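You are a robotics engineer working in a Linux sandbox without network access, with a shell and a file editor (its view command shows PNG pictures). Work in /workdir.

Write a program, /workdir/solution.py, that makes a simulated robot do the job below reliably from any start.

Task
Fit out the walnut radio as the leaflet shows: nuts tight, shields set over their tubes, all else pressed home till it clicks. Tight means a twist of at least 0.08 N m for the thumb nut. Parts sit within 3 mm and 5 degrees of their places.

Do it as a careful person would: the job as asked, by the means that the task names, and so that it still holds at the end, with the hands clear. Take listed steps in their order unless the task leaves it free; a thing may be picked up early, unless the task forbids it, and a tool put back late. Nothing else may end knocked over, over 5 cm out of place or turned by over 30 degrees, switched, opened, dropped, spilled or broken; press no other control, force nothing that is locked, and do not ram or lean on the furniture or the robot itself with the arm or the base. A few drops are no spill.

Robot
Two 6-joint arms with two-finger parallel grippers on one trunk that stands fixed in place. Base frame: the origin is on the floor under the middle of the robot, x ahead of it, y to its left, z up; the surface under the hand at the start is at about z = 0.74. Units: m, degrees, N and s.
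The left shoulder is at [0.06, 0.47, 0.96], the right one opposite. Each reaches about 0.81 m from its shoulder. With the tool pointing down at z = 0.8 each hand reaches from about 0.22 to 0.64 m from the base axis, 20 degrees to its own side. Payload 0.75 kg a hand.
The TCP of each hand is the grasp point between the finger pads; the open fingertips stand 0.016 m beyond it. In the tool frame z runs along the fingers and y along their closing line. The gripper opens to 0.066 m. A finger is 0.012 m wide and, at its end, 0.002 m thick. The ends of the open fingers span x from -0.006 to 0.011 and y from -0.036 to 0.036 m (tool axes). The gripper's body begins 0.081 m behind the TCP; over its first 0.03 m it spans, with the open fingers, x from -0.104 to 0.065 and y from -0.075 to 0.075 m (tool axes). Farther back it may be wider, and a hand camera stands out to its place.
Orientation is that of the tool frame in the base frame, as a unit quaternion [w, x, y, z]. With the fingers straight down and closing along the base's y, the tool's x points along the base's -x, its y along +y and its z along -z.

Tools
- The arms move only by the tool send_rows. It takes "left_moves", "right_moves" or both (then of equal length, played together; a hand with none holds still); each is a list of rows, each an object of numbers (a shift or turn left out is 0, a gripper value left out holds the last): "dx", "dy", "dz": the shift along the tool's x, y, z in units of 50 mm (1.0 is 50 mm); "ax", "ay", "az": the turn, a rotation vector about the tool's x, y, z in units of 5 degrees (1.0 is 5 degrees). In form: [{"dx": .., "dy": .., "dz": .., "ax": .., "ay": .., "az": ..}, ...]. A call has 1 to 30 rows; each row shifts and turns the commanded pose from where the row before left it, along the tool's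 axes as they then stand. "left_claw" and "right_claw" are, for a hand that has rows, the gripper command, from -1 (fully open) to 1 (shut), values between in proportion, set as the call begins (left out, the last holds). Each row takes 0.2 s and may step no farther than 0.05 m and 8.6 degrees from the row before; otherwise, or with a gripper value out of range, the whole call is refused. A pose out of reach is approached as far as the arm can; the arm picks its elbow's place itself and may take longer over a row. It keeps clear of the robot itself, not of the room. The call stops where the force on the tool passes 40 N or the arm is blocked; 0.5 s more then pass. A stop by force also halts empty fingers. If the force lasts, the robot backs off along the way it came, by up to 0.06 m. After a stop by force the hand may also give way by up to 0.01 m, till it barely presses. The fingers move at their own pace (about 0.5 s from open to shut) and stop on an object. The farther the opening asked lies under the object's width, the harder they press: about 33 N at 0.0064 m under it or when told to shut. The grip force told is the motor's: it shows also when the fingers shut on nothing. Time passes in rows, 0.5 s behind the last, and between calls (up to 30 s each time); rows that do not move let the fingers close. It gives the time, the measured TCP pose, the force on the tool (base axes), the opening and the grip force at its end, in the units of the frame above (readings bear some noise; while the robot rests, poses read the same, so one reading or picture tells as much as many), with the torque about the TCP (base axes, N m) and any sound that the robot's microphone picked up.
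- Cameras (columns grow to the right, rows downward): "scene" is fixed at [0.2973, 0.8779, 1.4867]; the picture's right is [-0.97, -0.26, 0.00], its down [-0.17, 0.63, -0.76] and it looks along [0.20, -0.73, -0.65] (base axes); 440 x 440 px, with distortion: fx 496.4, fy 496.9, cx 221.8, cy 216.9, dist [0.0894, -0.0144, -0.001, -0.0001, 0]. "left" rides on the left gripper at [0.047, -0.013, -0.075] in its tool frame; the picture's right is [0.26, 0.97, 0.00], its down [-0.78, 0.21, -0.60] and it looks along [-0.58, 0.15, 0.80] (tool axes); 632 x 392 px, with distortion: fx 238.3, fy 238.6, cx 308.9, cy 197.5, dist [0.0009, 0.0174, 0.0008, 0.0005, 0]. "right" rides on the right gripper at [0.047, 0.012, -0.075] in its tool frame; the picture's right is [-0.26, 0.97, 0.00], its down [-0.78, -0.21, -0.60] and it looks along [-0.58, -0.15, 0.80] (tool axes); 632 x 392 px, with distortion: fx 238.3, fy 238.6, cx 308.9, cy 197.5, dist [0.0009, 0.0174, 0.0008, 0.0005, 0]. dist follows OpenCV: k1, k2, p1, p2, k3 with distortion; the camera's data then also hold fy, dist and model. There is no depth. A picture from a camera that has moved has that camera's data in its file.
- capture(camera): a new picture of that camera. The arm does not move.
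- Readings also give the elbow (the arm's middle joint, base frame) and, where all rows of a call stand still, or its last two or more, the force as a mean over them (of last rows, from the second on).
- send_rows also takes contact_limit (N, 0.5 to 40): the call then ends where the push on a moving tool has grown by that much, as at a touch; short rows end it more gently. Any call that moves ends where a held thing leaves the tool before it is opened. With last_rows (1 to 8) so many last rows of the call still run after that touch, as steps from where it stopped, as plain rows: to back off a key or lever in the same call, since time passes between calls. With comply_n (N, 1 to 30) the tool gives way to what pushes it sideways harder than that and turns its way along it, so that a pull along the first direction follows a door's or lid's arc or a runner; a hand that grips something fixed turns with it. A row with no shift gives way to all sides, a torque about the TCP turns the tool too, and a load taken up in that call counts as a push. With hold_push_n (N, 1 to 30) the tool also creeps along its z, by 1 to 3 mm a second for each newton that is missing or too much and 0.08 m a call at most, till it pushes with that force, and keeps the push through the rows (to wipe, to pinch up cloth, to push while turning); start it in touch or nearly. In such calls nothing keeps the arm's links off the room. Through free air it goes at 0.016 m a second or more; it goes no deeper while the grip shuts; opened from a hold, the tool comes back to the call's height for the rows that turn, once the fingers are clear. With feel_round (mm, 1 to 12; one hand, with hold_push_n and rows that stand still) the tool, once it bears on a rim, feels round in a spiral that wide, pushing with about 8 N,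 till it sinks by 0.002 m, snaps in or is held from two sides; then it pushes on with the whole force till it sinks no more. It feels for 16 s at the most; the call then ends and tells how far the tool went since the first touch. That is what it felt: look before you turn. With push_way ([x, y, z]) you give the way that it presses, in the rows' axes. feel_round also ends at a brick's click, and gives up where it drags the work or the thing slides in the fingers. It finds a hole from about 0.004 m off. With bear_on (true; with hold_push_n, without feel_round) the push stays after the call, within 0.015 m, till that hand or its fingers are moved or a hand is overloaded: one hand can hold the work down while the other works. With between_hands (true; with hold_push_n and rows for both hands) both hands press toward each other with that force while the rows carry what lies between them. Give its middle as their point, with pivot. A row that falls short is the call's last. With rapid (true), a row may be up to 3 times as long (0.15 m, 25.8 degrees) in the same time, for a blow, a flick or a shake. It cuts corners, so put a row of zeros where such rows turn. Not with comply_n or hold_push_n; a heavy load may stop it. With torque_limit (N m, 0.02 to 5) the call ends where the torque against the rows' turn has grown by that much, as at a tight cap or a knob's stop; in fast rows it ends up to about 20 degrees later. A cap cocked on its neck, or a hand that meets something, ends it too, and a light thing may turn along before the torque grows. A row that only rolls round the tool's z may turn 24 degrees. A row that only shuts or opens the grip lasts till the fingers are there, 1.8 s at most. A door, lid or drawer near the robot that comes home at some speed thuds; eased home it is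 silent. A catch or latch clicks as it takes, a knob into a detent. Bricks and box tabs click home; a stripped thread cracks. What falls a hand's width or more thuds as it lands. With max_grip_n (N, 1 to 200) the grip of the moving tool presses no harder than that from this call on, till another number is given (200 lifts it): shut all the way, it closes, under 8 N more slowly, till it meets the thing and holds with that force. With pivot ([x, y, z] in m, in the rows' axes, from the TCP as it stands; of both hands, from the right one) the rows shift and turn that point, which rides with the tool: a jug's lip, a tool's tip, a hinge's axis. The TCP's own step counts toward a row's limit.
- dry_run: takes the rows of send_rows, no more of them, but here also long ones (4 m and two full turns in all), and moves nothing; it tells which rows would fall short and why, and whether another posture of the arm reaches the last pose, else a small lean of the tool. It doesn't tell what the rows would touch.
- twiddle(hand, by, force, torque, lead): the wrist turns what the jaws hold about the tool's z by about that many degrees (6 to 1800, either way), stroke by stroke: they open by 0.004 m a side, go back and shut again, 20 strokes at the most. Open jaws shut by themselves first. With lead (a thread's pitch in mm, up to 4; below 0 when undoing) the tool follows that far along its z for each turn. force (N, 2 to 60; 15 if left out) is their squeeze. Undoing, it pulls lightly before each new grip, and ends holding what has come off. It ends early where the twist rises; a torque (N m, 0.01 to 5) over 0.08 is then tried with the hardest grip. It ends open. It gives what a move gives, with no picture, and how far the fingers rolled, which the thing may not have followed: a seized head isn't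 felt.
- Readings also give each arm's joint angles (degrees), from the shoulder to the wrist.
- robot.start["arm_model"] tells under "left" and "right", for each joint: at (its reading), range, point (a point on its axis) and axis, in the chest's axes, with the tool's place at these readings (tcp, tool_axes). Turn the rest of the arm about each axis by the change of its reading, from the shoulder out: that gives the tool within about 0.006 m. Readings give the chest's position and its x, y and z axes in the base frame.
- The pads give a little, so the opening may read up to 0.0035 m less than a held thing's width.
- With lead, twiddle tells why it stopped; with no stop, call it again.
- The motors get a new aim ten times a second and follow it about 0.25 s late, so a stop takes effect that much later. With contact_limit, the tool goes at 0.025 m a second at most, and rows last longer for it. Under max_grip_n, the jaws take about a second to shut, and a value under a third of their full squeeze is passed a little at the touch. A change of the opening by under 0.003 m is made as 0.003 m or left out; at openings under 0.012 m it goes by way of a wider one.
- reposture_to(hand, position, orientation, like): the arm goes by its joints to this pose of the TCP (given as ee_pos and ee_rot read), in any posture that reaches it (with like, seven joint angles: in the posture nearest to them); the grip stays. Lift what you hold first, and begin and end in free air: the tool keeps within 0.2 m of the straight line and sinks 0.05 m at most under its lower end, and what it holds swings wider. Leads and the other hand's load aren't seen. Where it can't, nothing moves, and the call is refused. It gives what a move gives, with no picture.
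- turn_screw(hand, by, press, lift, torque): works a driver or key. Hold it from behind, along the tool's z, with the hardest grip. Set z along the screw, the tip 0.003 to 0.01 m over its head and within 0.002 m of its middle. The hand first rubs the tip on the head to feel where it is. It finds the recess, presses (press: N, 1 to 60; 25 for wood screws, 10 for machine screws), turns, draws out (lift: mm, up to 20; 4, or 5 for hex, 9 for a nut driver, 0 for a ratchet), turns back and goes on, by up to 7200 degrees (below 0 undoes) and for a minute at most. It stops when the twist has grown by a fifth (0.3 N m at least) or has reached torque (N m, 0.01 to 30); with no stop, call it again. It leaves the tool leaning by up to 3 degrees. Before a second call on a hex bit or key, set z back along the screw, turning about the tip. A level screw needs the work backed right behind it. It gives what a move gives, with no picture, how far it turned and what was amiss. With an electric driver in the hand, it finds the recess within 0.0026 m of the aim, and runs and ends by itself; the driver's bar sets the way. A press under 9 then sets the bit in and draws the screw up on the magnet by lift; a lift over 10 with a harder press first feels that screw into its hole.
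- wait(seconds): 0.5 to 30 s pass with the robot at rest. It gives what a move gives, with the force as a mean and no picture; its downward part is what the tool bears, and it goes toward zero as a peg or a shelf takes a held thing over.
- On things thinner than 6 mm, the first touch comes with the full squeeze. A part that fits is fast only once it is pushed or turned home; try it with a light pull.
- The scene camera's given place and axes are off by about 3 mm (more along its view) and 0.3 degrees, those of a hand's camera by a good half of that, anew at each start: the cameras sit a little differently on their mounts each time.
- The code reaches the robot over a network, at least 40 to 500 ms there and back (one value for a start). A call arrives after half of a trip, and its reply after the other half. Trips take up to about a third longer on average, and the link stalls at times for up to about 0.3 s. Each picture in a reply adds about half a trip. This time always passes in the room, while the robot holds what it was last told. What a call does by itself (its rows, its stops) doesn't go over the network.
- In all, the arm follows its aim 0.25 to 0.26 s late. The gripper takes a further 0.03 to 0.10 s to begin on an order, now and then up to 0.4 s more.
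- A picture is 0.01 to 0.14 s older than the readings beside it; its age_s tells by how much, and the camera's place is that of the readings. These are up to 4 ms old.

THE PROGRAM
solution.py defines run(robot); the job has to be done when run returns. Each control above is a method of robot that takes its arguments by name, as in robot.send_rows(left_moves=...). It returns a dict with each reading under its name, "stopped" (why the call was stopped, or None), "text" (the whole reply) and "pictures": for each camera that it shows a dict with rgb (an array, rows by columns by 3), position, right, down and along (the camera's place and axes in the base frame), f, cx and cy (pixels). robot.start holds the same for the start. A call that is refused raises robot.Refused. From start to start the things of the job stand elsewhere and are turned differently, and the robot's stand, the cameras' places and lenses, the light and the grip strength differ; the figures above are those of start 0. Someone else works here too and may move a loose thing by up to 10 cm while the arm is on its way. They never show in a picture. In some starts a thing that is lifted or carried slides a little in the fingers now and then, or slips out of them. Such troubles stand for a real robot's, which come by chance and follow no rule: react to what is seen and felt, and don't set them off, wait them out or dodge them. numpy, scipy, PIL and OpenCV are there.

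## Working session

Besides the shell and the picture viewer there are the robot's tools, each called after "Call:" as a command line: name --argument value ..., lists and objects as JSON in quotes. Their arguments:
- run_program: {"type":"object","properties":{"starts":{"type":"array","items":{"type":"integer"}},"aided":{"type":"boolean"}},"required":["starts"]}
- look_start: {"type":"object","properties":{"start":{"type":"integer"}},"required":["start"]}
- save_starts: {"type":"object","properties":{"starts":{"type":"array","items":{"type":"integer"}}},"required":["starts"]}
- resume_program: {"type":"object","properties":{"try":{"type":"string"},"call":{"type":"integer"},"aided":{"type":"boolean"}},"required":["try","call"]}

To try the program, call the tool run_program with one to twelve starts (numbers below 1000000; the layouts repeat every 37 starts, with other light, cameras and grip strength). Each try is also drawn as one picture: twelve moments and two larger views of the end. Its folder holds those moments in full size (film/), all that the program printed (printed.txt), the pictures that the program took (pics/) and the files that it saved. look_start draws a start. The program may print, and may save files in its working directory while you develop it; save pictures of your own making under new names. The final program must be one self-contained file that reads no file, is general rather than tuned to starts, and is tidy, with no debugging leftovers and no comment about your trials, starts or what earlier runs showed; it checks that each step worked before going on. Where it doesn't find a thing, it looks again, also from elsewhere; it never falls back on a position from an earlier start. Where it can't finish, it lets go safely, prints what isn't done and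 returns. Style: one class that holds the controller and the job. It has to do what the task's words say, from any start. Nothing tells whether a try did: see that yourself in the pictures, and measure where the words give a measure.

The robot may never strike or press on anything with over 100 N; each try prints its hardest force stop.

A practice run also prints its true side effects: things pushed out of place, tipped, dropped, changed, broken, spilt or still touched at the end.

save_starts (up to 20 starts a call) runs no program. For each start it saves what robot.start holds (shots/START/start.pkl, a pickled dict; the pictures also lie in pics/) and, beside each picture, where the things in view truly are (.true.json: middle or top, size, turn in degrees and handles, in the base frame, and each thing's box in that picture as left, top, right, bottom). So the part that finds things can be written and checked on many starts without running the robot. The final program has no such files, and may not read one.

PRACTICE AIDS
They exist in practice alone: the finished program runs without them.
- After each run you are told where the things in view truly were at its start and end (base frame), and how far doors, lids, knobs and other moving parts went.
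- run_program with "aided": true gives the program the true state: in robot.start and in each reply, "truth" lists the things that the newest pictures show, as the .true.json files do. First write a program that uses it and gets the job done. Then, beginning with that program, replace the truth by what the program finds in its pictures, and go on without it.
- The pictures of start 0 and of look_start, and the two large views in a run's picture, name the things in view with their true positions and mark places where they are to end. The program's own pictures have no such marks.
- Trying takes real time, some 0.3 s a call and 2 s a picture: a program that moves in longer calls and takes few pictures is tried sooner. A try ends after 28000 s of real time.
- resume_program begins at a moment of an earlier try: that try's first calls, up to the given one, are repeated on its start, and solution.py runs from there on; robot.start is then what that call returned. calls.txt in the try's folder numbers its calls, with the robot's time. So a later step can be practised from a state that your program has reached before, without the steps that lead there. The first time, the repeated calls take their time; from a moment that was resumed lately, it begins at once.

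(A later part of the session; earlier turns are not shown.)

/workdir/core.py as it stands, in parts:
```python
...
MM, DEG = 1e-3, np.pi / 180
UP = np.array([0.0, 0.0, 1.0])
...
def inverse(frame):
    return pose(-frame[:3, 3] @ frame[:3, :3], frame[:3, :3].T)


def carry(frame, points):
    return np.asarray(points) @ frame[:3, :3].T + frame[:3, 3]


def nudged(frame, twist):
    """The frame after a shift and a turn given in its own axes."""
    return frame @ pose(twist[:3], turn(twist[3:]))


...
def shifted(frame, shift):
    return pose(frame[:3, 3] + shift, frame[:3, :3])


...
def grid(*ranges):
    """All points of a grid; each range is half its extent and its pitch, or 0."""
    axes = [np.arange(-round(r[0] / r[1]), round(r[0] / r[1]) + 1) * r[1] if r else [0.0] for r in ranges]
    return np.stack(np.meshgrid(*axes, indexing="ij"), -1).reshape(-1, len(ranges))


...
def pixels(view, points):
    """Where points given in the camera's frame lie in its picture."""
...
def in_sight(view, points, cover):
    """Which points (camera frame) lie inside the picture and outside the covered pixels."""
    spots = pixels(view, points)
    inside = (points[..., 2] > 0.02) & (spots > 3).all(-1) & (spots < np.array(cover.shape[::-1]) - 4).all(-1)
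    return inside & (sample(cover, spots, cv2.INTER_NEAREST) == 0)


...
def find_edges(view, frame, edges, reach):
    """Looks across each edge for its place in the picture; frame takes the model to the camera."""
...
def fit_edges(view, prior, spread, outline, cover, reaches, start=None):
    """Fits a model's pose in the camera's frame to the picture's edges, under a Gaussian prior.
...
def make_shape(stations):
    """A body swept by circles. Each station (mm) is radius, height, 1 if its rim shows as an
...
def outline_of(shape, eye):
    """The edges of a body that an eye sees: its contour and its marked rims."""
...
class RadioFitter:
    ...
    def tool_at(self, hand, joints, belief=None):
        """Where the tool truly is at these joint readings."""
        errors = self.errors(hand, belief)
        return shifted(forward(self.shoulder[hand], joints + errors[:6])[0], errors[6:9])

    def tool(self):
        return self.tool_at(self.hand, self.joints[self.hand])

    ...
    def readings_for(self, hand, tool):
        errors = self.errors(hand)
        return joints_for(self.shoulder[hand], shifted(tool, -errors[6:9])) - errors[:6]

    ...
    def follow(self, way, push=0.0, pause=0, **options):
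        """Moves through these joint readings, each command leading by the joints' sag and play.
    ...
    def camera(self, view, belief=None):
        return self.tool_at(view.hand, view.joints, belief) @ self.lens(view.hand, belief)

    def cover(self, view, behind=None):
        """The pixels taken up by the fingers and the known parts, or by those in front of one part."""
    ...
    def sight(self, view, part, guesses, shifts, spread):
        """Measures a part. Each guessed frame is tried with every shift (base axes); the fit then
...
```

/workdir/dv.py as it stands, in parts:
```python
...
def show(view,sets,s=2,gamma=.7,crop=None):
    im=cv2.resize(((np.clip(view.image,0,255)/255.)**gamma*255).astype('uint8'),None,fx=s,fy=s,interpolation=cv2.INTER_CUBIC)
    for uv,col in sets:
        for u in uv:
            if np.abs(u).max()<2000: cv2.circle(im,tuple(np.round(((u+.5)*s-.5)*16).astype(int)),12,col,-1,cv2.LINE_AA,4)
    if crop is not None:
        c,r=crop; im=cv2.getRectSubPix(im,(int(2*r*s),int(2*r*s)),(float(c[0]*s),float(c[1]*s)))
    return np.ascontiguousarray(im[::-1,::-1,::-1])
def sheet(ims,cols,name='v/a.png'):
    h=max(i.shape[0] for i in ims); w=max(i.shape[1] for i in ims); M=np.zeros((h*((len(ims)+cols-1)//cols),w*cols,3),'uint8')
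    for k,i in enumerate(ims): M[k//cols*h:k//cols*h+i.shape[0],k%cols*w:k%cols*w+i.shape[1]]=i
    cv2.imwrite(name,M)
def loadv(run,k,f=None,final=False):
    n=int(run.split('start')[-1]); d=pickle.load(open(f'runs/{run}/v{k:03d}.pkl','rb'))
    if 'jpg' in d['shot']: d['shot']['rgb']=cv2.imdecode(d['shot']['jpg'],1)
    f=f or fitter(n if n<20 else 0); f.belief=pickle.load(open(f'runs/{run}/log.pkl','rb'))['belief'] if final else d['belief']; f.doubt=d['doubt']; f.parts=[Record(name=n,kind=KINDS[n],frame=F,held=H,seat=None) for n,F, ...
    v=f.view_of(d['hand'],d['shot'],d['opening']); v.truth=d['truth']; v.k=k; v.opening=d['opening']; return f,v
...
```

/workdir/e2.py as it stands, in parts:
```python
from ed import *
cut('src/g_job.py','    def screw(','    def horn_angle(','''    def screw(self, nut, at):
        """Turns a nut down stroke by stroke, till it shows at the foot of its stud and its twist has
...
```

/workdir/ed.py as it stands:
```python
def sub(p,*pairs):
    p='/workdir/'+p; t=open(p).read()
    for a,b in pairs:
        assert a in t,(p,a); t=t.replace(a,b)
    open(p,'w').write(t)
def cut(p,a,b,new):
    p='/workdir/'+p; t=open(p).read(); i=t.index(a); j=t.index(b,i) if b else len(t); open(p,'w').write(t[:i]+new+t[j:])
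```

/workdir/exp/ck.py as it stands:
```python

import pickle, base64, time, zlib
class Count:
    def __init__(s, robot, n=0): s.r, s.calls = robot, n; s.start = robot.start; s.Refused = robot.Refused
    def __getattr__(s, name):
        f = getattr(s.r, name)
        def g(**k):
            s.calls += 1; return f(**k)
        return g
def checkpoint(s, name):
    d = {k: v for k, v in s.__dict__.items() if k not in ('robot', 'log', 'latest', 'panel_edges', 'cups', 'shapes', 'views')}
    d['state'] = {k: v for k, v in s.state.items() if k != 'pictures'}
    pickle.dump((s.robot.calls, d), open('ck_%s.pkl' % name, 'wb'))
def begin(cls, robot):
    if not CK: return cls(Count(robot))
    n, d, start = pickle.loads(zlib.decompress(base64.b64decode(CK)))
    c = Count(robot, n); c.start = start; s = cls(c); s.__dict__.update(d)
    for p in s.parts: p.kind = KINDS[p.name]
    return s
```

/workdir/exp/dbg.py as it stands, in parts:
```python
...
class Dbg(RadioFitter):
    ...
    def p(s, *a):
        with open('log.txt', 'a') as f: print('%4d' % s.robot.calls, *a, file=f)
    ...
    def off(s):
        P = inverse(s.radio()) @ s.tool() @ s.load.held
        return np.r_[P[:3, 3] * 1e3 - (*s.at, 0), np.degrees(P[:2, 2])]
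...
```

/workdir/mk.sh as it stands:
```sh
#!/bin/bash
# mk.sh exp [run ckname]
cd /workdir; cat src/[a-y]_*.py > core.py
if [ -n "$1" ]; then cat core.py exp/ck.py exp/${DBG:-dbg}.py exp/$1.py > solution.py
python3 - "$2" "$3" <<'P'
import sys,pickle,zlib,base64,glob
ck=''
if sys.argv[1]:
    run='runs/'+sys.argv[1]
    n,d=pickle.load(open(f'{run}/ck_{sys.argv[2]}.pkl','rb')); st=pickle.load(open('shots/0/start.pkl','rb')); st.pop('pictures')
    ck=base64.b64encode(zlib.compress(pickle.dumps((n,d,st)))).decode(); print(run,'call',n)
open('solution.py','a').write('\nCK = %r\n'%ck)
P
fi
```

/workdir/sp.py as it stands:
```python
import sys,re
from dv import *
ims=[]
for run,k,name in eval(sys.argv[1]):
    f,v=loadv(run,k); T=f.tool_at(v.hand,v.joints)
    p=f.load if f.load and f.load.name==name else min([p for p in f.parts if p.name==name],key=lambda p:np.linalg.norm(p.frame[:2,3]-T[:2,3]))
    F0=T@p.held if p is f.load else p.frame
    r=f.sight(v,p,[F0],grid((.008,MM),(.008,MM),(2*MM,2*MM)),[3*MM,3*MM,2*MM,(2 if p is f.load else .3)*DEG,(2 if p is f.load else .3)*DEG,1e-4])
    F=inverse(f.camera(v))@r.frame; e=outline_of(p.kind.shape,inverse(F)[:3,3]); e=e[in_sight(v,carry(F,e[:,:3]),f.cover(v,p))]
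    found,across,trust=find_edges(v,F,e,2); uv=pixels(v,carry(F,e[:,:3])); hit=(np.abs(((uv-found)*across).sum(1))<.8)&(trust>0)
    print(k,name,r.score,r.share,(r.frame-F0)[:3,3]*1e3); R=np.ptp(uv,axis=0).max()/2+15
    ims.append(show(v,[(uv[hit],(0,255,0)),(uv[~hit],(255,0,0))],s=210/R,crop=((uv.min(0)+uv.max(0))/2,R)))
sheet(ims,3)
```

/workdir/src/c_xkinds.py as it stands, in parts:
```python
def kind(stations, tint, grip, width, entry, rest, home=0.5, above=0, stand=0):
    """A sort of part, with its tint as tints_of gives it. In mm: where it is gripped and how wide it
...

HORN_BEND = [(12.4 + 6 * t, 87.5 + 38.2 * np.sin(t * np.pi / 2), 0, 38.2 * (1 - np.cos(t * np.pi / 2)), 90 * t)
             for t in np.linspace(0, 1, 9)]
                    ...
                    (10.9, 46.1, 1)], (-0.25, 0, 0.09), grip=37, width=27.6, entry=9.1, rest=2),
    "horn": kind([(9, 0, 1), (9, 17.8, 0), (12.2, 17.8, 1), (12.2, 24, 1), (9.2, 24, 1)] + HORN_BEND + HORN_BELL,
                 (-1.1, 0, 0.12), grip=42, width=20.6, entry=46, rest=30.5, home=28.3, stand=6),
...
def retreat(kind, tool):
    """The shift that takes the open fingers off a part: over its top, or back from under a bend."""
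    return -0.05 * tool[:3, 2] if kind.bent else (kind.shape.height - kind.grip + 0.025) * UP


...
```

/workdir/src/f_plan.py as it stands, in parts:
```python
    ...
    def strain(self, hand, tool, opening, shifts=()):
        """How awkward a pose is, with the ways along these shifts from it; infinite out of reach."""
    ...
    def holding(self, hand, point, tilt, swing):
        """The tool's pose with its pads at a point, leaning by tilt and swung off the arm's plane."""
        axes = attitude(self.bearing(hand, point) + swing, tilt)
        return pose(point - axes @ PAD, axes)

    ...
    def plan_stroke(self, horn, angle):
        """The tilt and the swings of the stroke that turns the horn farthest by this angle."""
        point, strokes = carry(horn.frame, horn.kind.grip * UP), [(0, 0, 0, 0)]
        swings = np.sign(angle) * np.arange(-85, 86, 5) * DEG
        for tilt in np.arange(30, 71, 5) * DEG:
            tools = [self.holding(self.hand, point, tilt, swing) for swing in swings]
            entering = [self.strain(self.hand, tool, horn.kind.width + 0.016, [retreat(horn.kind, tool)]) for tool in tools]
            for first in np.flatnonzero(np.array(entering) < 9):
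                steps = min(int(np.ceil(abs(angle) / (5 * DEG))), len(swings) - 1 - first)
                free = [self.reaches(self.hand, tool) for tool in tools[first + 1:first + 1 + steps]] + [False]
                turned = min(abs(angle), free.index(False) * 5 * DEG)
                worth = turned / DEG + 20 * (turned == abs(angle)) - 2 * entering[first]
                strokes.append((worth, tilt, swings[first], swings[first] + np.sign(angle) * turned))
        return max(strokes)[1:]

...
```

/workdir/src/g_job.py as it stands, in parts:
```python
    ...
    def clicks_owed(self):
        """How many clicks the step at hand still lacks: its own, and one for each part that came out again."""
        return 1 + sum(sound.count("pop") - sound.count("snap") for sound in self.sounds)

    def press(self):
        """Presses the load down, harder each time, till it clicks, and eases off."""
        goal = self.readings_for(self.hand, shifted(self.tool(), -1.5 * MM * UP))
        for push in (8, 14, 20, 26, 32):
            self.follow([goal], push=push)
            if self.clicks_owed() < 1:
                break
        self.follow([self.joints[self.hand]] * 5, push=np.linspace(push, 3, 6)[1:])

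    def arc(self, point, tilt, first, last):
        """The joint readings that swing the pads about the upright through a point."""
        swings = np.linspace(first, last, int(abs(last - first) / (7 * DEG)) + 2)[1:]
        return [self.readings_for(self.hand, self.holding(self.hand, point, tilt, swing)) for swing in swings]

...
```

```bash
cd /workdir; ls -ld --time-style=full-iso runs/02[6-9]_start1* runs/030* | cut -c30-; ls -l --time-style=full-iso runs/030_start1/v142.pkl runs/029_start12/v024.pkl runs/029_start12/log.txt e1.py e2.py| cut -c30-; nproc
cat > e3.py <<'E'
from ed import *
cut('src/c_xkinds.py','HORN_BEND =','KINDS =','''HORN_BEND = [(12.55 + 6.05 * t, 87.9 + 39.7 * np.sin(t * np.pi / 2), 0, 39.7 * (1 - np.cos(t * np.pi / 2)), 90 * t)
             for t in np.linspace(0, 1, 9)]
HORN_BELL = [(18.6 + 38.9 * (0.24 * t + 0.76 * t ** 3.5), 127.6, t == 1, 39.7 + 60 * t, 90)
             for t in np.linspace(0, 1, 8)[1:]]
''')
sub('src/c_xkinds.py',("(9.2, 24, 1)","(9, 24, 1)"))
cut('src/g_job.py','    def press(','    def arc(','''    def press(self):
        """Presses the load down, harder each time and following it if it slides, till it clicks; then eases off."""
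        start = self.tool()
        for push in (8, 14, 20, 26, 30, 33, 33):
            sunk = start[2, 3] - self.tool()[2, 3]
            stopped = self.follow([self.readings_for(self.hand, shifted(start, -(sunk + 1.5 * MM) * UP))], push=push)
            if stopped or self.clicks_owed() < 1 or sunk > 8 * MM:
                break
        self.follow([self.joints[self.hand]] * 5, push=np.linspace(3 if stopped else push, 3, 6)[1:])

''')
sub('src/f_plan.py',("- 2 * entering[first]\n","- 2 * entering[first] - tilt / (8 * DEG)\n"))
E
python3 e3.py; ./mk.sh; python3 - <<'E'
from dv import *
np.set_printoptions(precision=1)
f,v=loadv('030_start1',157); h=[p for p in f.parts if p.name=='horn'][0]; f.load=None
print(np.array(f.plan_stroke(h,-3*DEG))/DEG,np.array(f.plan_stroke(h,3*DEG))/DEG)
pt=carry(h.frame,h.kind.grip*UP); print(np.arange(-90,91,15))
for t in range(30,75,5):
    print(t,np.array([min(99,f.strain('right',T,h.kind.width+.016,[retreat(h.kind,T)])) for T in [f.holding('right',pt,t*DEG,s*DEG) for s in range(-90,91,15)]]))
E
```

```text
 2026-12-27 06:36:19.367739665 +0000 runs/026_start12
 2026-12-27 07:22:50.167614333 +0000 runs/027_start1
 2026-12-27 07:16:09.867632310 +0000 runs/027_start12
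 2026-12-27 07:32:23.659588578 +0000 runs/028_start12
 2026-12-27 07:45:28.543553330 +0000 runs/029_start12
 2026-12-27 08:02:31.919507371 +0000 runs/030_start1
83 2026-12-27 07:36:53.531576458 +0000 e1.py
55 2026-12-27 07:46:19.295551051 +0000 e2.py
82 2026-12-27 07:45:01.427742419 +0000 runs/029_start12/log.txt
65 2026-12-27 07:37:06.569968404 +0000 runs/029_start12/v024.pkl
11 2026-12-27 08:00:24.564533652 +0000 runs/030_start1/v142.pkl
2
[45. 50. 47.] [45. 50. 53.]
[-90 -75 -60 -45 -30 -15   0  15  30  45  60  75  90]
30 [99.  99.  98.1 99.  99.  97.1 99.  70.7 63.5 32.  15.5 99.  99. ]
35 [99.  99.  99.  97.7 99.  99.  99.  73.  59.1 17.2  8.7 99.  99. ]
40 [99.  99.  99.  77.7 97.5 99.  99.  76.5 45.4  6.4  3.8 99.  99. ]
45 [99.  99.  99.  96.7 92.4 99.  99.  88.8 30.8  2.7  3.1 99.  99. ]
50 [99.  99.  99.  92.7 89.  99.  99.  72.1 18.2  2.5  2.6 99.  99. ]
55 [99.  99.  99.  90.9 89.7 99.  99.  60.3  9.8  2.3  2.2 99.  99. ]
60 [99.  99.  99.  91.4 89.  99.  99.  47.3  4.9  2.1  1.9 99.  99. ]
65 [99.  99.  90.  99.  94.9 90.6 99.  99.   2.6  2.   1.6 99.  99. ]
70 [99.  99.  88.2 89.9 96.2 99.  99.  99.   2.7  1.9  1.5 99.  99. ]
```

```bash
cd /workdir; ./mk.sh f1
```

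```text
(no output)
```

Call:
run_program --starts '[0,2,7,14]' --aided true

```text
start 0: the program ran to its end; ended at 1833 s after 647 calls; force stops 0; side effects: wireless shield1 is still touched; picture: runs/031_start0/film.png
truly, at the start (base frame, m): walnut radio middle [0.551, 0.059, 0.78], turned -96.0 degrees; tube shield middle [0.687, 0.277, 0.79], turned -84.0 degrees; tube shield middle [0.665, 0.356, 0.79], turned -66.0 degrees; thumb nut middle [0.583, -0.321, 0.747], turned -116.0 degrees; thumb nut middle [0.526, -0.378, 0.747], turned -107.0 degrees; radio tube middle [0.432, 0.362, 0.791], turned -92.0 degrees; radio tube middle [0.502, 0.359, 0.791], turned -92.0 degrees; radio tube middle [0.429, 0.292, 0.791], turned -92.0 degrees; radio tube middle [0.499, 0.29, 0.791], turned -92.0 degrees; red coil middle [0.645, 0.433, 0.771], turned -85.0 degrees; green coil middle [0.424, 0.468, 0.771], turned -64.0 degrees; yellow coil middle [0.525, 0.438, 0.771], turned -63.0 degrees; tuning dial middle [0.343, -0.054, 0.752], turned -70.0 degrees; tuning dial middle [0.47, -0.2, 0.752], turned -94.0 degrees; small knob middle [0.535, -0.175, 0.752], turned -89.0 degrees; small knob middle [0.513, -0.263, 0.752], turned -75.0 degrees
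truly, at the end (base frame, m): walnut radio middle [0.552, 0.059, 0.78], turned -96.0 degrees; tube shield middle [0.624, 0.111, 0.85], turned -100.0 degrees; tube shield middle [0.372, 0.009, 0.824], turned -110.0 degrees; thumb nut middle [0.539, -0.028, 0.815], turned -107.0 degrees; thumb nut middle [0.533, -0.078, 0.815], turned -76.0 degrees; radio tube middle [0.63, 0.174, 0.845], turned -148.0 degrees; radio tube middle [0.611, -0.011, 0.845], turned -152.0 degrees; radio tube middle [0.617, 0.05, 0.845], turned -152.0 degrees; red coil middle [0.645, 0.433, 0.771], turned -85.0 degrees; green coil middle [0.424, 0.468, 0.771], turned -64.0 degrees; yellow coil middle [0.525, 0.438, 0.771], turned -63.0 degrees; tuning dial middle [0.343, -0.054, 0.752], turned -70.0 degrees; tuning dial middle [0.47, -0.2, 0.752], turned -94.0 degrees; small knob middle [0.535, -0.175, 0.752], turned -89.0 degrees; small knob middle [0.513, -0.263, 0.752], turned -75.0 degrees; horn driver middle [0.61, -0.2, 0.763], turned -93.0 degrees
done 7 survey v12-23 17 34s;TROUBLE 283 tube the radio isn't where it was;set down tube;survey v64-75 17 31s;TROUBLE 466 shield it is out of reach;set down shield;survey v122-133 17 27s;TROUBLE 511 shield it is out of reach;set down shield;survey v139-150 17 26s;TROUBLE 557 shield it is out of reach;set down shield;survey v156-167 17 28s;TROUBLE 602 shield it is out of reach;set down shield;survey v173-184 17 26s;TROUBLE 647 shield it is out of reach;GAVE UP the shield can't be fitted

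start 2: the program ran to its end; ended at 2064 s after 776 calls; force stops 0; side effects: wireless case is still touched; picture: runs/031_start2/film.png
truly, at the start (base frame, m): walnut radio middle [0.484, 0.036, 0.78], turned -93.0 degrees; tube shield middle [0.614, 0.275, 0.79], turned -104.0 degrees; tube shield middle [0.648, 0.365, 0.79], turned -70.0 degrees; thumb nut middle [0.596, -0.306, 0.747], turned -92.0 degrees; thumb nut middle [0.485, -0.332, 0.747], turned -95.0 degrees; radio tube middle [0.386, 0.358, 0.791], turned -103.0 degrees; radio tube middle [0.455, 0.342, 0.791], turned -103.0 degrees; radio tube middle [0.37, 0.29, 0.791], turned -103.0 degrees; radio tube middle [0.439, 0.274, 0.791], turned -103.0 degrees; red coil middle [0.563, 0.485, 0.771], turned -73.0 degrees; green coil middle [0.452, 0.478, 0.771], turned -58.0 degrees; yellow coil middle [0.545, 0.371, 0.771], turned -121.0 degrees; tuning dial middle [0.378, -0.195, 0.752], turned -76.0 degrees; tuning dial middle [0.385, -0.299, 0.752], turned -87.0 degrees; small knob middle [0.645, -0.081, 0.752], turned -84.0 degrees; small knob middle [0.467, -0.253, 0.752], turned -59.0 degrees
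truly, at the end (base frame, m): walnut radio middle [0.474, 0.031, 0.78], turned -97.0 degrees; tube shield middle [0.545, 0.084, 0.85], turned -139.0 degrees; tube shield middle [0.554, 0.144, 0.85], turned -110.0 degrees; thumb nut middle [0.453, -0.105, 0.815], turned -72.0 degrees; thumb nut middle [0.459, -0.055, 0.815], turned -72.0 degrees; radio tube middle [0.532, -0.04, 0.845], turned -89.0 degrees; radio tube middle [0.539, 0.022, 0.845], turned -86.0 degrees; radio tube middle [0.554, 0.145, 0.845], turned -94.0 degrees; red coil middle [0.485, 0.123, 0.831], turned -117.0 degrees; green coil middle [0.477, 0.061, 0.831], turned -106.0 degrees; yellow coil middle [0.47, 0.0, 0.831], turned -160.0 degrees; tuning dial middle [0.422, 0.154, 0.813], turned -16.0 degrees; tuning dial middle [0.413, 0.079, 0.813], turned -3.0 degrees; small knob middle [0.646, -0.083, 0.752], turned -85.0 degrees; small knob middle [0.403, -0.005, 0.813], turned -38.0 degrees; horn driver middle [0.605, -0.182, 0.763], turned -64.0 degrees
done 14 survey v14-25 17 36s;TROUBLE 604 knob something is in the way;survey v157-168 17 24s;TROUBLE 647 knob something is in the way;survey v172-183 17 21s;TROUBLE 690 knob something is in the way;survey v187-198 17 23s;TROUBLE 733 knob something is in the way;survey v202-213 17 24s;TROUBLE 776 knob something is in the way;GAVE UP the knob can't be fitted

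start 7: the program ran to its end; ended at 2225 s after 840 calls; force stops 1, the hardest at 42 N; side effects: wireless case is still touched; picture: runs/031_start7/film.png
truly, at the start (base frame, m): walnut radio middle [0.478, 0.035, 0.78], turned -89.0 degrees; tube shield middle [0.597, 0.257, 0.79], turned -66.0 degrees; tube shield middle [0.625, 0.396, 0.79], turned -68.0 degrees; thumb nut middle [0.578, -0.33, 0.747], turned -109.0 degrees; thumb nut middle [0.503, -0.332, 0.747], turned -96.0 degrees; radio tube middle [0.431, 0.362, 0.791], turned -86.0 degrees; radio tube middle [0.501, 0.367, 0.791], turned -86.0 degrees; radio tube middle [0.436, 0.292, 0.791], turned -86.0 degrees; radio tube middle [0.506, 0.297, 0.791], turned -86.0 degrees; red coil middle [0.737, 0.36, 0.771], turned -119.0 degrees; green coil middle [0.356, 0.39, 0.771], turned -114.0 degrees; yellow coil middle [0.483, 0.463, 0.771], turned -78.0 degrees; tuning dial middle [0.402, -0.191, 0.752], turned -109.0 degrees; tuning dial middle [0.365, -0.283, 0.752], turned -108.0 degrees; small knob middle [0.633, -0.07, 0.752], turned -88.0 degrees; small knob middle [0.569, -0.165, 0.752], turned -70.0 degrees
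truly, at the end (base frame, m): walnut radio middle [0.469, 0.03, 0.78], turned -93.0 degrees; tube shield middle [0.54, 0.149, 0.85], turned -99.0 degrees; tube shield middle [0.537, 0.088, 0.85], turned -100.0 degrees; thumb nut middle [0.459, -0.108, 0.815], turned -123.0 degrees; thumb nut middle [0.461, -0.058, 0.815], turned -72.0 degrees; radio tube middle [0.54, 0.149, 0.845], turned -107.0 degrees; radio tube middle [0.535, 0.025, 0.845], turned -148.0 degrees; radio tube middle [0.532, -0.037, 0.845], turned -159.0 degrees; red coil middle [0.473, 0.122, 0.831], turned -123.0 degrees; yellow coil middle [0.468, -0.002, 0.831], turned -84.0 degrees; tuning dial middle [0.405, 0.073, 0.813], turned -139.0 degrees; tuning dial middle [0.408, 0.148, 0.813], turned -143.0 degrees; small knob middle [0.633, -0.07, 0.752], turned -88.0 degrees; small knob middle [0.401, -0.012, 0.813], turned -53.0 degrees; horn driver middle [0.597, -0.23, 0.763], turned -89.0 degrees; horn middle [0.714, -0.308, 0.84], turned -11.0 degrees
done 14 survey v14-25 17 32s;miss dial;miss dial;miss dial;TROUBLE 589 knob something is in the way;survey v152-163 17 18s;TROUBLE 668 knob something is in the way;survey v175-186 17 19s;TROUBLE 711 knob something is in the way;survey v190-201 17 20s;>> 751 stopped in row 13 (right hand): the force on the tool passed;TROUBLE 754 knob stopped in row 13 (right hand): the force on the t;survey v205-216 17 22s;TROUBLE 797 knob something is in the way;survey v220-231 17 22s;TROUBLE 840 knob something is in the way;GAVE UP the knob can't be fitted

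start 14: the program ran to its end; ended at 1659 s after 570 calls; force stops 0; side effects: wireless tube1 is still touched; picture: runs/031_start14/film.png
truly, at the start (base frame, m): walnut radio middle [0.567, -0.048, 0.78], turned -94.0 degrees; tube shield middle [0.648, 0.182, 0.79], turned -82.0 degrees; tube shield middle [0.649, 0.277, 0.79], turned -58.0 degrees; thumb nut middle [0.551, -0.37, 0.747], turned -102.0 degrees; thumb nut middle [0.548, -0.437, 0.747], turned -51.0 degrees; radio tube middle [0.359, 0.244, 0.791], turned -72.0 degrees; radio tube middle [0.426, 0.265, 0.791], turned -72.0 degrees; radio tube middle [0.38, 0.177, 0.791], turned -72.0 degrees; radio tube middle [0.447, 0.199, 0.791], turned -72.0 degrees; red coil middle [0.743, 0.276, 0.771], turned -106.0 degrees; green coil middle [0.389, 0.337, 0.771], turned -70.0 degrees; yellow coil middle [0.53, 0.355, 0.771], turned -97.0 degrees; tuning dial middle [0.444, -0.284, 0.752], turned -69.0 degrees; tuning dial middle [0.36, -0.346, 0.752], turned -102.0 degrees; small knob middle [0.579, -0.262, 0.752], turned -106.0 degrees; small knob middle [0.513, -0.313, 0.752], turned -91.0 degrees
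truly, at the end (base frame, m): walnut radio middle [0.566, -0.048, 0.78], turned -94.0 degrees; tube shield middle [0.648, 0.182, 0.79], turned -82.0 degrees; tube shield middle [0.649, 0.277, 0.79], turned -58.0 degrees; radio tube middle [0.356, 0.242, 0.791], turned -72.0 degrees; radio tube middle [0.638, 0.009, 0.894], turned -23.0 degrees; radio tube middle [0.628, -0.117, 0.845], turned -89.0 degrees; radio tube middle [0.632, -0.055, 0.845], turned 113.0 degrees; red coil middle [0.743, 0.276, 0.771], turned -106.0 degrees; green coil middle [0.389, 0.337, 0.771], turned -70.0 degrees; yellow coil middle [0.53, 0.355, 0.771], turned -97.0 degrees; tuning dial middle [0.444, -0.284, 0.752], turned -69.0 degrees; tuning dial middle [0.36, -0.346, 0.752], turned -102.0 degrees; small knob middle [0.579, -0.262, 0.752], turned -106.0 degrees; small knob middle [0.513, -0.313, 0.752], turned -91.0 degrees; horn driver middle [0.66, -0.282, 0.763], turned -85.0 degrees; horn middle [0.683, -0.433, 0.84], turned 34.0 degrees
done 4 survey v10-21 17 41s;set down tube;TROUBLE 293 tube the radio isn't where it was;set down tube;survey v70-81 17 39s;TROUBLE 375 tube the radio isn't where it was;set down tube;survey v96-107 17 39s;TROUBLE 424 tube the radio isn't where it was;set down tube;survey v114-125 17 41s;TROUBLE 471 tube the radio isn't where it was;set down tube;survey v132-143 17 40s;TROUBLE 521 tube the radio isn't where it was;set down tube;survey v150-161 17 38s;TROUBLE 570 tube the radio isn't where it was;GAVE UP the tube can't be fitted
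```

```bash
cd /workdir; grep -B9 "TROUBLE" runs/031_start0/log.txt | cut -c1-150 | sed -n 1,21p; echo; grep -B9 "TROUBLE" runs/031_start14/log.txt | cut -c1-150 | sed -n 1,21p; grep -E "TAKE|STEP" runs/031_start14/log.txt | cut -c1-100; cat runs/031_*/log.txt | grep " panel v" | awk '{s=$5; print int(s*20)/20, $4}' | sort | uniq -c | tr '\n' ';'
```

```text
 270 STEP 2 tube (68, -64) t=933
 270 TAKE tube left [432. 295. 746.] cost 5.9 tilt 48 swing 45 rise 0
 273  v58 tube  sc0.43 sh0.49 n56 d[-5.6 -0.9  1.8] lean[-0.1 -0.1]
 275  v59 tube  sc0.50 sh0.61 n102 d[ 1.7  0.7 -2. ] lean[-0.3 -0.2]
 278  settled in 2 [ 0.4 -0.5 -0.2]
 281  v60 tube HELD sc0.49 sh0.49 n74 d[-0.3 -0.1  0. ] lean[0.8 0.8] | sc0.61 sh0.61 n99 d[3.5 1.2 0.1] lean[-3.6 -1. ]
 283  v61 tube HELD sc0.40 sh0.49 n75 d[ 0.1 -0.3  0. ] lean[-0.7 -0.3] | sc0.50 sh0.61 n99 d[ 4.5 -3.7 -2.2] lean[-3.7  1.5]
 283  panel v61 False 0.77 n37 tool shift [0. 0. 0.]
 283  panel v61 False 0.04 n28 tool shift [0. 0. 0.]
 283 ## TROUBLE 283 tube the radio isn't where it was
--
 455  v115 shield  sc0.67 sh0.89 n187 d[-1.1  0.2 -0.2] lean[ 0.2 -0. ]
 455 INSPECT shield 0.3
 456 TRUE shield [-1.8 -0.8  0. ] -4.0
 456 STEP 7 shield (68, 122) t=1325
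 456 TAKE shield left [663. 358. 740.] cost 3.8 tilt 24 swing 0 rise 0
 458  v117 shield  sc0.55 sh0.84 n205 d[ 0.8  2.1 -0.4] lean[0.  0.1]
 460  v118 shield  sc0.65 sh0.85 n218 d[ 0.2 -0.1 -0.1] lean[0.  0.1]
 463  settled in 2 [ 0.3 -0.2 -0.6]
 466  v119 shield HELD sc0.37 sh0.83 n166 d[ 1.6 -0.7 -0.3] lean[0.6 0.4] | sc0.51 sh0.83 n167 d[ 1.6 -0.7 -0.3] lean[0.6 0.4]
 466 ## TROUBLE 466 shield it is out of reach

 277  pushed 2 [-255.7   42.9  -59.2   -0.4    0.4] F[-2  1  5] T0.00 w35.3 g33
 279 TAKE tube right [377.7   7.7 740. ] cost 5.3 tilt 48 swing 45 rise 0
 282  v64 tube  sc0.57 sh0.50 n59 d[ 1.2 -2.   2.1] lean[-0.  -0.3]
 284  v65 tube  sc0.55 sh0.55 n93 d[-0.7  1.1 -1.5] lean[ 0.3 -0.2]
 287  settled in 2 [ 0.4 -0.6 -1.5]
 290  v66 tube HELD sc0.44 sh0.66 n97 d[0.2 1.5 0.2] lean[ 0.4 -2. ] | sc0.52 sh0.62 n93 d[0.3 1.  1.1] lean[ 0.4 -3.2]
 293  v67 tube HELD sc0.51 sh0.55 n82 d[-0.4 -0.   0.4] lean[-0.4 -0.4] | sc0.52 sh0.50 n78 d[ 2.2  0.1 -3. ] lean[-1.6 -0.5]
 293  panel v67 False 0.72 n29 tool shift [0. 0. 0.]
 293  panel v67 False 0.19 n81 tool shift [0. 0. 0.]
 293 ## TROUBLE 293 tube the radio isn't where it was
--
 361 STEP 4 tube (68, 60) t=1081
 361 TAKE tube left [423. 265. 746.] cost 6.0 tilt 48 swing -45 rise 0
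 364  v90 tube  sc0.45 sh0.43 n46 d[-3.7  1.6  0.9] lean[-0.   0.1]
 366  v91 tube  sc0.56 sh0.64 n96 d[-0.9  0.2 -1. ] lean[0.3 0.2]
 369  settled in 2 [ 0.5  0.7 -0.6]
 372  v92 tube HELD sc0.37 sh0.63 n95 d[-0.9 -1.3  0.3] lean[0.3 2.4] | sc0.49 sh0.49 n78 d[ 0.3 -4.6 -4.4] lean[0.4 2.6]
 375  v93 tube HELD sc0.45 sh0.50 n75 d[-0.1  0.1  0.2] lean[-0.1  0.1] | sc0.46 sh0.53 n82 d[ 1.  -0.7 -1.4] lean[-1.1  0.7]
 375  panel v93 False 0.72 n39 tool shift [0. 0. 0.]
 375  panel v93 False 0.18 n54 tool shift [0. 0. 0.]
 375 ## TROUBLE 375 tube the radio isn't where it was
  48 STEP 0 nut (-2, -88) t=99
  48 TAKE nut right [ 549. -368.  740.] cost 0.1 tilt 12 swing 0 rise 0
 137 STEP 1 nut (-2, -138) t=450
 137 TAKE nut right [ 546. -437.  740.] cost 0.1 tilt 8 swing 0 rise 0
 231 STEP 2 tube (68, -64) t=769
 231 TAKE tube right [381. 178. 746.] cost 4.6 tilt 44 swing 0 rise 0
 262 STEP 3 tube (68, -2) t=821
 262 TAKE tube left [447. 202. 746.] cost 2.8 tilt 16 swing 0 rise 0
 279 TAKE tube right [377.7   7.7 740. ] cost 5.3 tilt 48 swing 45 rise 0
 328 TAKE tube right [429.  91. 746.] cost 4.0 tilt 44 swing 30 rise 0
 361 STEP 4 tube (68, 60) t=1081
 361 TAKE tube left [423. 265. 746.] cost 6.0 tilt 48 swing -45 rise 0
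 410 TAKE tube left [ 330. -155.  746.] cost 4.5 tilt 48 swing 30 rise 0
 459 TAKE tube left [ 405. -110.  746.] cost 4.6 tilt 48 swing 30 rise 0
 506 TAKE tube left [408. -32. 746.] cost 5.1 tilt 48 swing 30 rise 0
 556 TAKE tube left [327. -71. 746.] cost 5.2 tilt 48 swing 30 rise 0
      1 0 False;      3 0.1 False;      2 0.15 False;      1 0.2 False;      2 0.6 False;      1 0.6 True;      1 0.65 False;      7 0.65 True;      3 0.7 False;      8 0.7 True;      1 0.75 False;     50 0.75 True;     86 0.8 True;     88 0.85 True;     31 0.9 True;      8 0.95 True;      2 1 True;
```

```bash
cd /workdir; grep -B8 -A12 -m1 "miss dial" runs/031_start7/log.txt | cut -c1-175; grep -E "LOWER dial" -B3 runs/031_start7/log.txt | cut -c1-100 | tail -14; grep -E "TAKE (knob|dial)" runs/031_start[27]/log.txt | cut -c1-120; cat pl.py
```

```text
 535  v142 dial HELD sc0.49 sh0.64 n50 d[-0.  -0.1 -0. ] lean[ 0.1 -0.1] | sc0.49 sh0.57 n46 d[ 0.1  0.  -0.1] lean[ 1.2 -0.4]
 535  panel v142 True 0.87 n144 tool shift [-0.1 -0.2  0. ]
 537  v143 dial HELD sc0.49 sh0.49 n38 d[0.1 0.2 0. ] lean[-0.1 -0.2] | sc0.51 sh0.71 n55 d[ 0.4  0.5 -0.1] lean[1.3 2.4]
 537  panel v143 True 0.86 n141 tool shift [0.1 0.1 0. ]
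 543  settled in 6 [-0.5  0.3  0.6]
 544  pushed 0.1 [ 0.5 -0.8 11.7 -0.4 -0.1] F[1 3 2] T0.00 w28.6 g32
 545  pushed 0.1 [-0.2 -0.7 11.2 -0.2 -0.4] F[-1  0  1] T0.02 w28.6 g34
 545 LOWER dial [0. 0.] False
 545 ## miss dial
 547  v144 dial HELD sc0.48 sh0.72 n56 d[-0.  0.  0.] lean[0.3 0.4] | sc0.56 sh0.73 n57 d[-0.  0.  0.] lean[0.3 0.3]
 547  panel v144 True 0.97 n166 tool shift [-0.1  0.   0. ]
 548  settled in 1 [-0.2 -0.6  1. ]
 549  pushed 0.1 [ 0.3 -0.1 12.5 -0.3 -0.5] F[2 2 2] T-0.01 w28.6 g33
 550  pushed 0.1 [-0.2 -0.3 11.2 -0.2 -0.4] F[-4 -5  1] T-0.03 w28.6 g33
 550 LOWER dial [0. 0.] False
 550 ## miss dial
 552  v145 dial HELD sc0.47 sh0.69 n54 d[-0. -0.  0.] lean[0.2 0.2] | sc0.57 sh0.71 n55 d[-0. -0.  0.] lean[0.3 0.2]
 552  panel v145 True 0.98 n165 tool shift [0. 0. 0.]
 555  settled in 3 [ 0.6 -0.2  0.9]
 556  pushed 0.1 [-0.5 -1.  11.7 -0.4 -0.3] F[2 3 1] T0.01 w28.6 g33
 557  pushed 0.1 [-1.  -0.9 11.8 -0.2 -0.4] F[-1  0  2] T-0.03 w28.6 g32
 548  settled in 1 [-0.2 -0.6  1. ]
 549  pushed 0.1 [ 0.3 -0.1 12.5 -0.3 -0.5] F[2 2 2] T-0.01 w28.6 g33
 550  pushed 0.1 [-0.2 -0.3 11.2 -0.2 -0.4] F[-4 -5  1] T-0.03 w28.6 g33
 550 LOWER dial [0. 0.] False
--
 555  settled in 3 [ 0.6 -0.2  0.9]
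 556  pushed 0.1 [-0.5 -1.  11.7 -0.4 -0.3] F[2 3 1] T0.01 w28.6 g33
 557  pushed 0.1 [-1.  -0.9 11.8 -0.2 -0.4] F[-1  0  2] T-0.03 w28.6 g32
 557 LOWER dial [-1.2  0. ] False
--
 564  settled in 5 [-0.6  0.2  0.8]
 565  pushed 0.1 [ 1.9  2.7 12.3 -0.6 -0.6] F[ 2  1 10] T-0.04 w28.6 g33
 566  pushed 0.1 [ 0.1  0.8  4.   0.  -0.3] F[-2 -2  1] T0.00 w28.6 g33
 566 LOWER dial [1.2 0. ] True
runs/031_start2/log.txt: 498 TAKE dial right [ 381. -203.  740.] cost 4.0 tilt 44 swing -45 rise 0
runs/031_start2/log.txt: 531 TAKE dial right [ 384. -308.  740.] cost 2.4 tilt 24 swing -60 rise 0
runs/031_start2/log.txt: 563 TAKE knob right [ 468. -263.  740.] cost 0.4 tilt 8 swing 0 rise 0
runs/031_start2/log.txt: 591 TAKE knob right [648. -89. 740.] cost 37.4 tilt 40 swing 15 rise 0
runs/031_start2/log.txt: 632 TAKE knob right [648. -89. 740.] cost 33.9 tilt 40 swing 15 rise 0
runs/031_start2/log.txt: 675 TAKE knob right [648. -89. 740.] cost 33.2 tilt 40 swing 15 rise 0
runs/031_start2/log.txt: 718 TAKE knob right [651. -92. 740.] cost 23.4 tilt 40 swing 15 rise 0
runs/031_start2/log.txt: 761 TAKE knob right [651. -92. 740.] cost 46.7 tilt 40 swing 15 rise 0
runs/031_start7/log.txt: 492 TAKE dial right [ 378. -287.  740.] cost 4.1 tilt 44 swing 60 rise 0
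runs/031_start7/log.txt: 521 TAKE dial right [ 414. -194.  740.] cost 2.0 tilt 28 swing 45 rise 0
runs/031_start7/log.txt: 576 TAKE knob right [ 582. -167.  740.] cost 1.5 tilt 12 swing 15 rise 0
runs/031_start7/log.txt: 617 TAKE knob right [ 582. -170.  740.] cost 1.2 tilt 20 swing 0 rise 0
runs/031_start7/log.txt: 655 TAKE knob right [645. -71. 740.] cost 77.6 tilt 44 swing 15 rise 7
runs/031_start7/log.txt: 696 TAKE knob right [645. -71. 740.] cost 71.4 tilt 44 swing 15 rise 7
runs/031_start7/log.txt: 739 TAKE knob right [648. -71. 740.] cost 48.7 tilt 48 swing 15 rise 0
runs/031_start7/log.txt: 782 TAKE knob right [648. -71. 740.] cost 47.7 tilt 48 swing 15 rise 0
runs/031_start7/log.txt: 825 TAKE knob right [648. -71. 740.] cost 48.6 tilt 48 swing 15 rise 0
from dv import *
import sys
def layout(n):
    f=fitter(n); T={}
    for p in glob.glob(f'shots/{n}/pics/*.true.json'):
        d=json.load(open(p)); d=d if isinstance(d,list) else d['things']
        for x in d: T[(x['name'],tuple(np.round(x['centre'],2)))]=x
    for x in T.values():
        if 'walnut' in x['name']: f.belief[30:]=(*x['centre'][:2],(x['yaw']+90)*DEG)
        k=next((k for k in KINDS if x['name'].endswith(k)),None)
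        if k and k!='horn': f.parts.append(Record(name=k,kind=KINDS[k],frame=pose((*x['centre'][:2],x['foot_top_z'][0])),seat=None))
    return f
if __name__=='__main__':
  for n in eval(sys.argv[1]):
    f=layout(n); out=[]
    for name,at in STEPS[:-1]:
        k=KINDS[name]; place=carry(f.radio(),(*np.multiply(at,MM),k.home)); loose=[p for p in f.parts if p.name==name and p.frame[2,3]<.78]
        if not loose: loose=[Record(name=name,kind=k,frame=pose((.61,-.19,.74)))]; f.parts+=loose
        p=f.plan_carry(HANDS,loose,place)
        if p.cost<np.inf: out.append('%s%.0f/%.0f'%(name[0]+p.hand[0].upper(),p.cost,np.degrees(np.arccos(-p.put[2,2])))); p.part.frame=pose(place)
        else: out.append(name[0]+'--'); loose[0].frame=pose(place)
    print(n,f.belief[30:32].round(3),' '.join(out),flush=True)
```

```bash
cd /workdir; python3 sp.py "[('031_start0',k,'tube') for k in (58,60,61)]+[('031_start14',k,'tube') for k in (90,92,93)]"
```

```text
58 tube 0.42683021670741333 0.4824561403508772 [-5.5798 -0.8636  1.7174]
60 tube 0.5813930171910892 0.639751552795031 [2.7884 0.8857 0.1464]
61 tube 0.45977201803314943 0.577639751552795 [ 2.3109 -2.1261  0.1957]
90 tube 0.4492208592677223 0.37962962962962965 [-3.8789  1.972   1.1617]
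92 tube 0.5056310500600364 0.6451612903225806 [-0.4918 -2.633  -1.3308]
93 tube 0.4678793971814369 0.5741935483870968 [ 1.0952 -0.7154 -1.4039]
```

View /workdir/v/a.png

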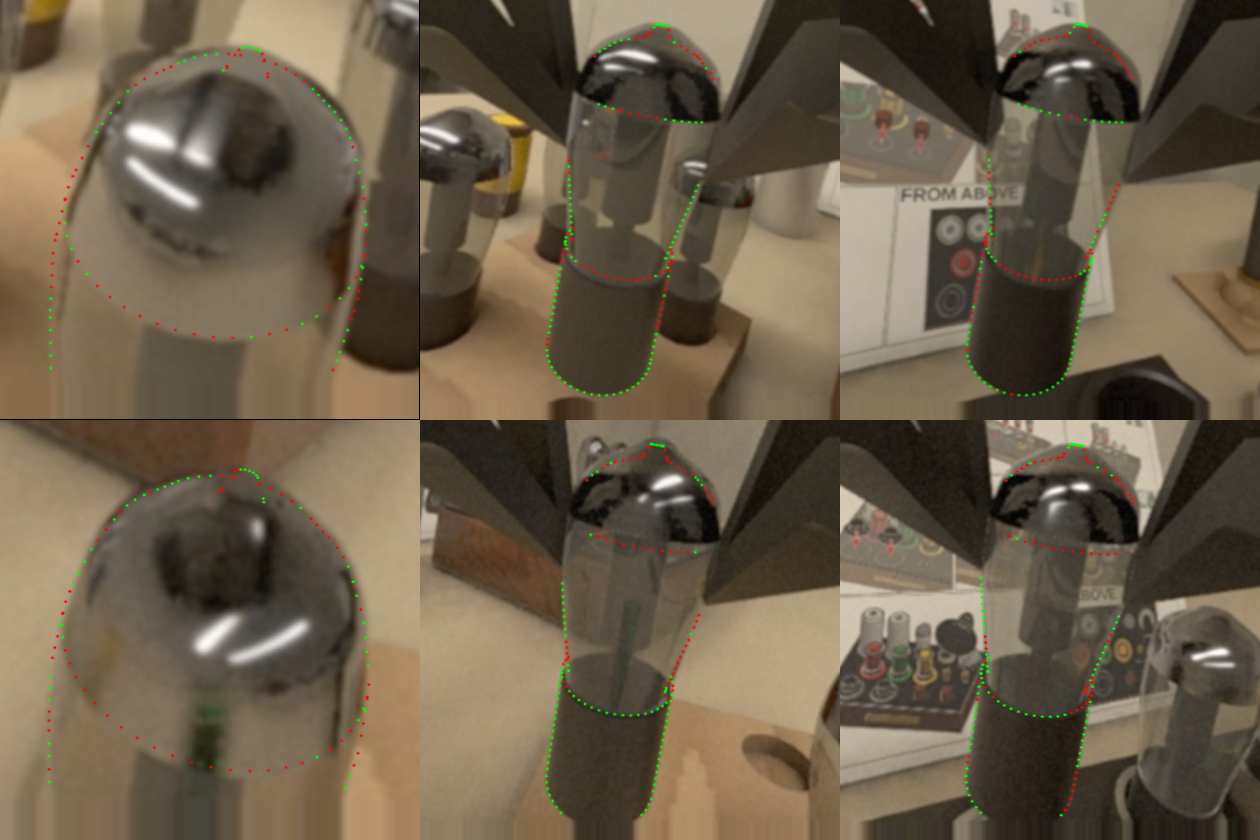

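```bash
cd /workdir; cat > tube2.py <<'E'
from dv import *
import re
from scipy.spatial import cKDTree
np.set_printoptions(precision=2)
Z=[38,48,58,64,70,75,80,84,87.5]
def shape(p):
    rb,hb,rg,hc,rt,ht=p[:6]; st=[(rb,0,1),(rb,hb,1),(rg,hb,0)]+[(r,hc if z==70 else z,z==70) for r,z in zip(p[6:],Z)]+[(rt,ht,0)]
    return make_shape(st)
p0=np.array([14.5,30,12.8,70.5,1.5,90, 14.4,16.5,18.2,18.9,18.7,17.5,15,11.4,6.5]); sp=np.array([.02,1,1,1.5,1,.02]+[1]*9)
V=[]
for run in ('027_start1','029_start12','031_start0','031_start2','031_start7','031_start14'):
    ks=[int(m) for m in re.findall(r'v(\d+) tube HELD',open(f'runs/{run}/log.txt').read())]
    for k in ks[::3][:6]:
        f,v=loadv(run,k); p=f.load; p.kind=Record(**{**vars(p.kind),'shape':shape(p0)}); F0=f.tool_at(v.hand,v.joints)@p.held
        r=f.sight(v,p,[F0],grid((.004,MM),(.004,MM),(3*MM,MM)),[3*MM,3*MM,2*MM,3*DEG,3*DEG,1e-4]); V.append([v,inverse(f.camera(v))@r.frame,f.cover(v,p),r.share])
print(len(V),np.mean([v[3] for v in V]))
x=np.zeros(15); spread=np.diag([3*MM,3*MM,3*MM,3*DEG,3*DEG,1e-4])**2
for reach in (4,4,3,3,2,2,2):
    S=shape(p0+sp*x); Sd=[(shape(p0+sp*(x+d)),shape(p0+sp*(x-d))) for d in np.eye(15)*.1]; H=np.eye(15)*4; g=4*x.copy()
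    for w in V:
        v,F,cov,_=w; r=fit_edges(v,F,spread,lambda eye:outline_of(S,eye),cov,(reach,2)); w[1]=F=r.frame; w[3]=r.share; eye=inverse(F)[:3,3]
        e=outline_of(S,eye); e=e[in_sight(v,carry(F,e[:,:3]),cov)]; fd,ac,tr=find_edges(v,F,e,reach); uv=pixels(v,carry(F,e[:,:3])); m=((uv-fd)*ac).sum(1)
        def off(s):
            u=pixels(v,carry(F,outline_of(s,eye)[:,:3])); d,i=cKDTree(u).query(uv); return ((u[i]-uv)*ac).sum(1)*(d<1)
        J=np.array([(off(a)-off(b))/.2 for a,b in Sd]).T
        Jp=np.array([((pixels(v,carry(nudged(F,d),e[:,:3]))-uv)*ac).sum(1) for d in np.diag([MM]*3+[DEG]*3)[:5]*.1]).T*10
        W=tr/(1+(m/(reach/4))**2); A=np.c_[J,Jp]; HH=A.T@(A*W[:,None]); gg=A.T@(W*m); K=HH[:15,15:]@np.linalg.inv(HH[15:,15:]+np.eye(5)*.1)
        H+=HH[:15,:15]-K@HH[15:,:15]; g+=gg[:15]-K@gg[15:]
    x=x-1.5*np.linalg.solve(H,g); print(reach,'%.3f'%np.mean([v[3] for v in V]),p0+sp*x,flush=True)
ims=[]
for v,F,cov,sh in V[::6]:
    e=outline_of(S,inverse(F)[:3,3]); e=e[in_sight(v,carry(F,e[:,:3]),cov)]; found,across,trust=find_edges(v,F,e,2); uv=pixels(v,carry(F,e[:,:3])); hit=(np.abs(((uv-found)*across).sum(1))<.8)&(trust>0); R=np.ptp(uv,axis=0).max()/2+8
    ims.append(show(v,[(uv[hit],(0,255,0)),(uv[~hit],(255,0,0))],s=230/R,crop=((uv.min(0)+uv.max(0))/2,R))[:,70:-70])
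sheet(ims,3)
E
time python3 tube2.py
```

```text
32 0.607313977596637
4 0.613 [14.48 29.72 13.22 70.68  1.97 90.   14.85 16.73 18.42 18.76 19.11 17.58 15.61 12.34  7.45]
4 0.639 [14.49 29.45 13.63 70.65  2.24 90.   15.14 16.89 18.55 18.73 19.15 17.61 15.97 12.98  7.77]
3 0.706 [14.49 29.35 13.85 70.7   2.52 90.   15.26 16.99 18.55 18.77 19.03 17.22 16.23 13.26  7.94]
3 0.723 [14.49 29.26 14.01 70.7   2.75 90.   15.3  17.07 18.57 18.75 19.14 17.46 16.48 13.43  8.08]
2 0.732 [14.49 29.3  14.   70.74  2.93 90.   15.29 17.08 18.51 18.74 18.82 17.42 16.61 13.49  8.1 ]
2 0.743 [14.49 29.26 14.01 70.83  3.02 90.   15.26 17.06 18.5  18.63 19.09 17.46 16.68 13.51  8.11]
2 0.747 [14.49 29.28 13.98 70.92  3.1  90.   15.26 17.04 18.47 18.64 19.02 17.44 16.69 13.51  8.11]
real	0m14.292s
user	0m14.351s
sys	0m0.140s
```

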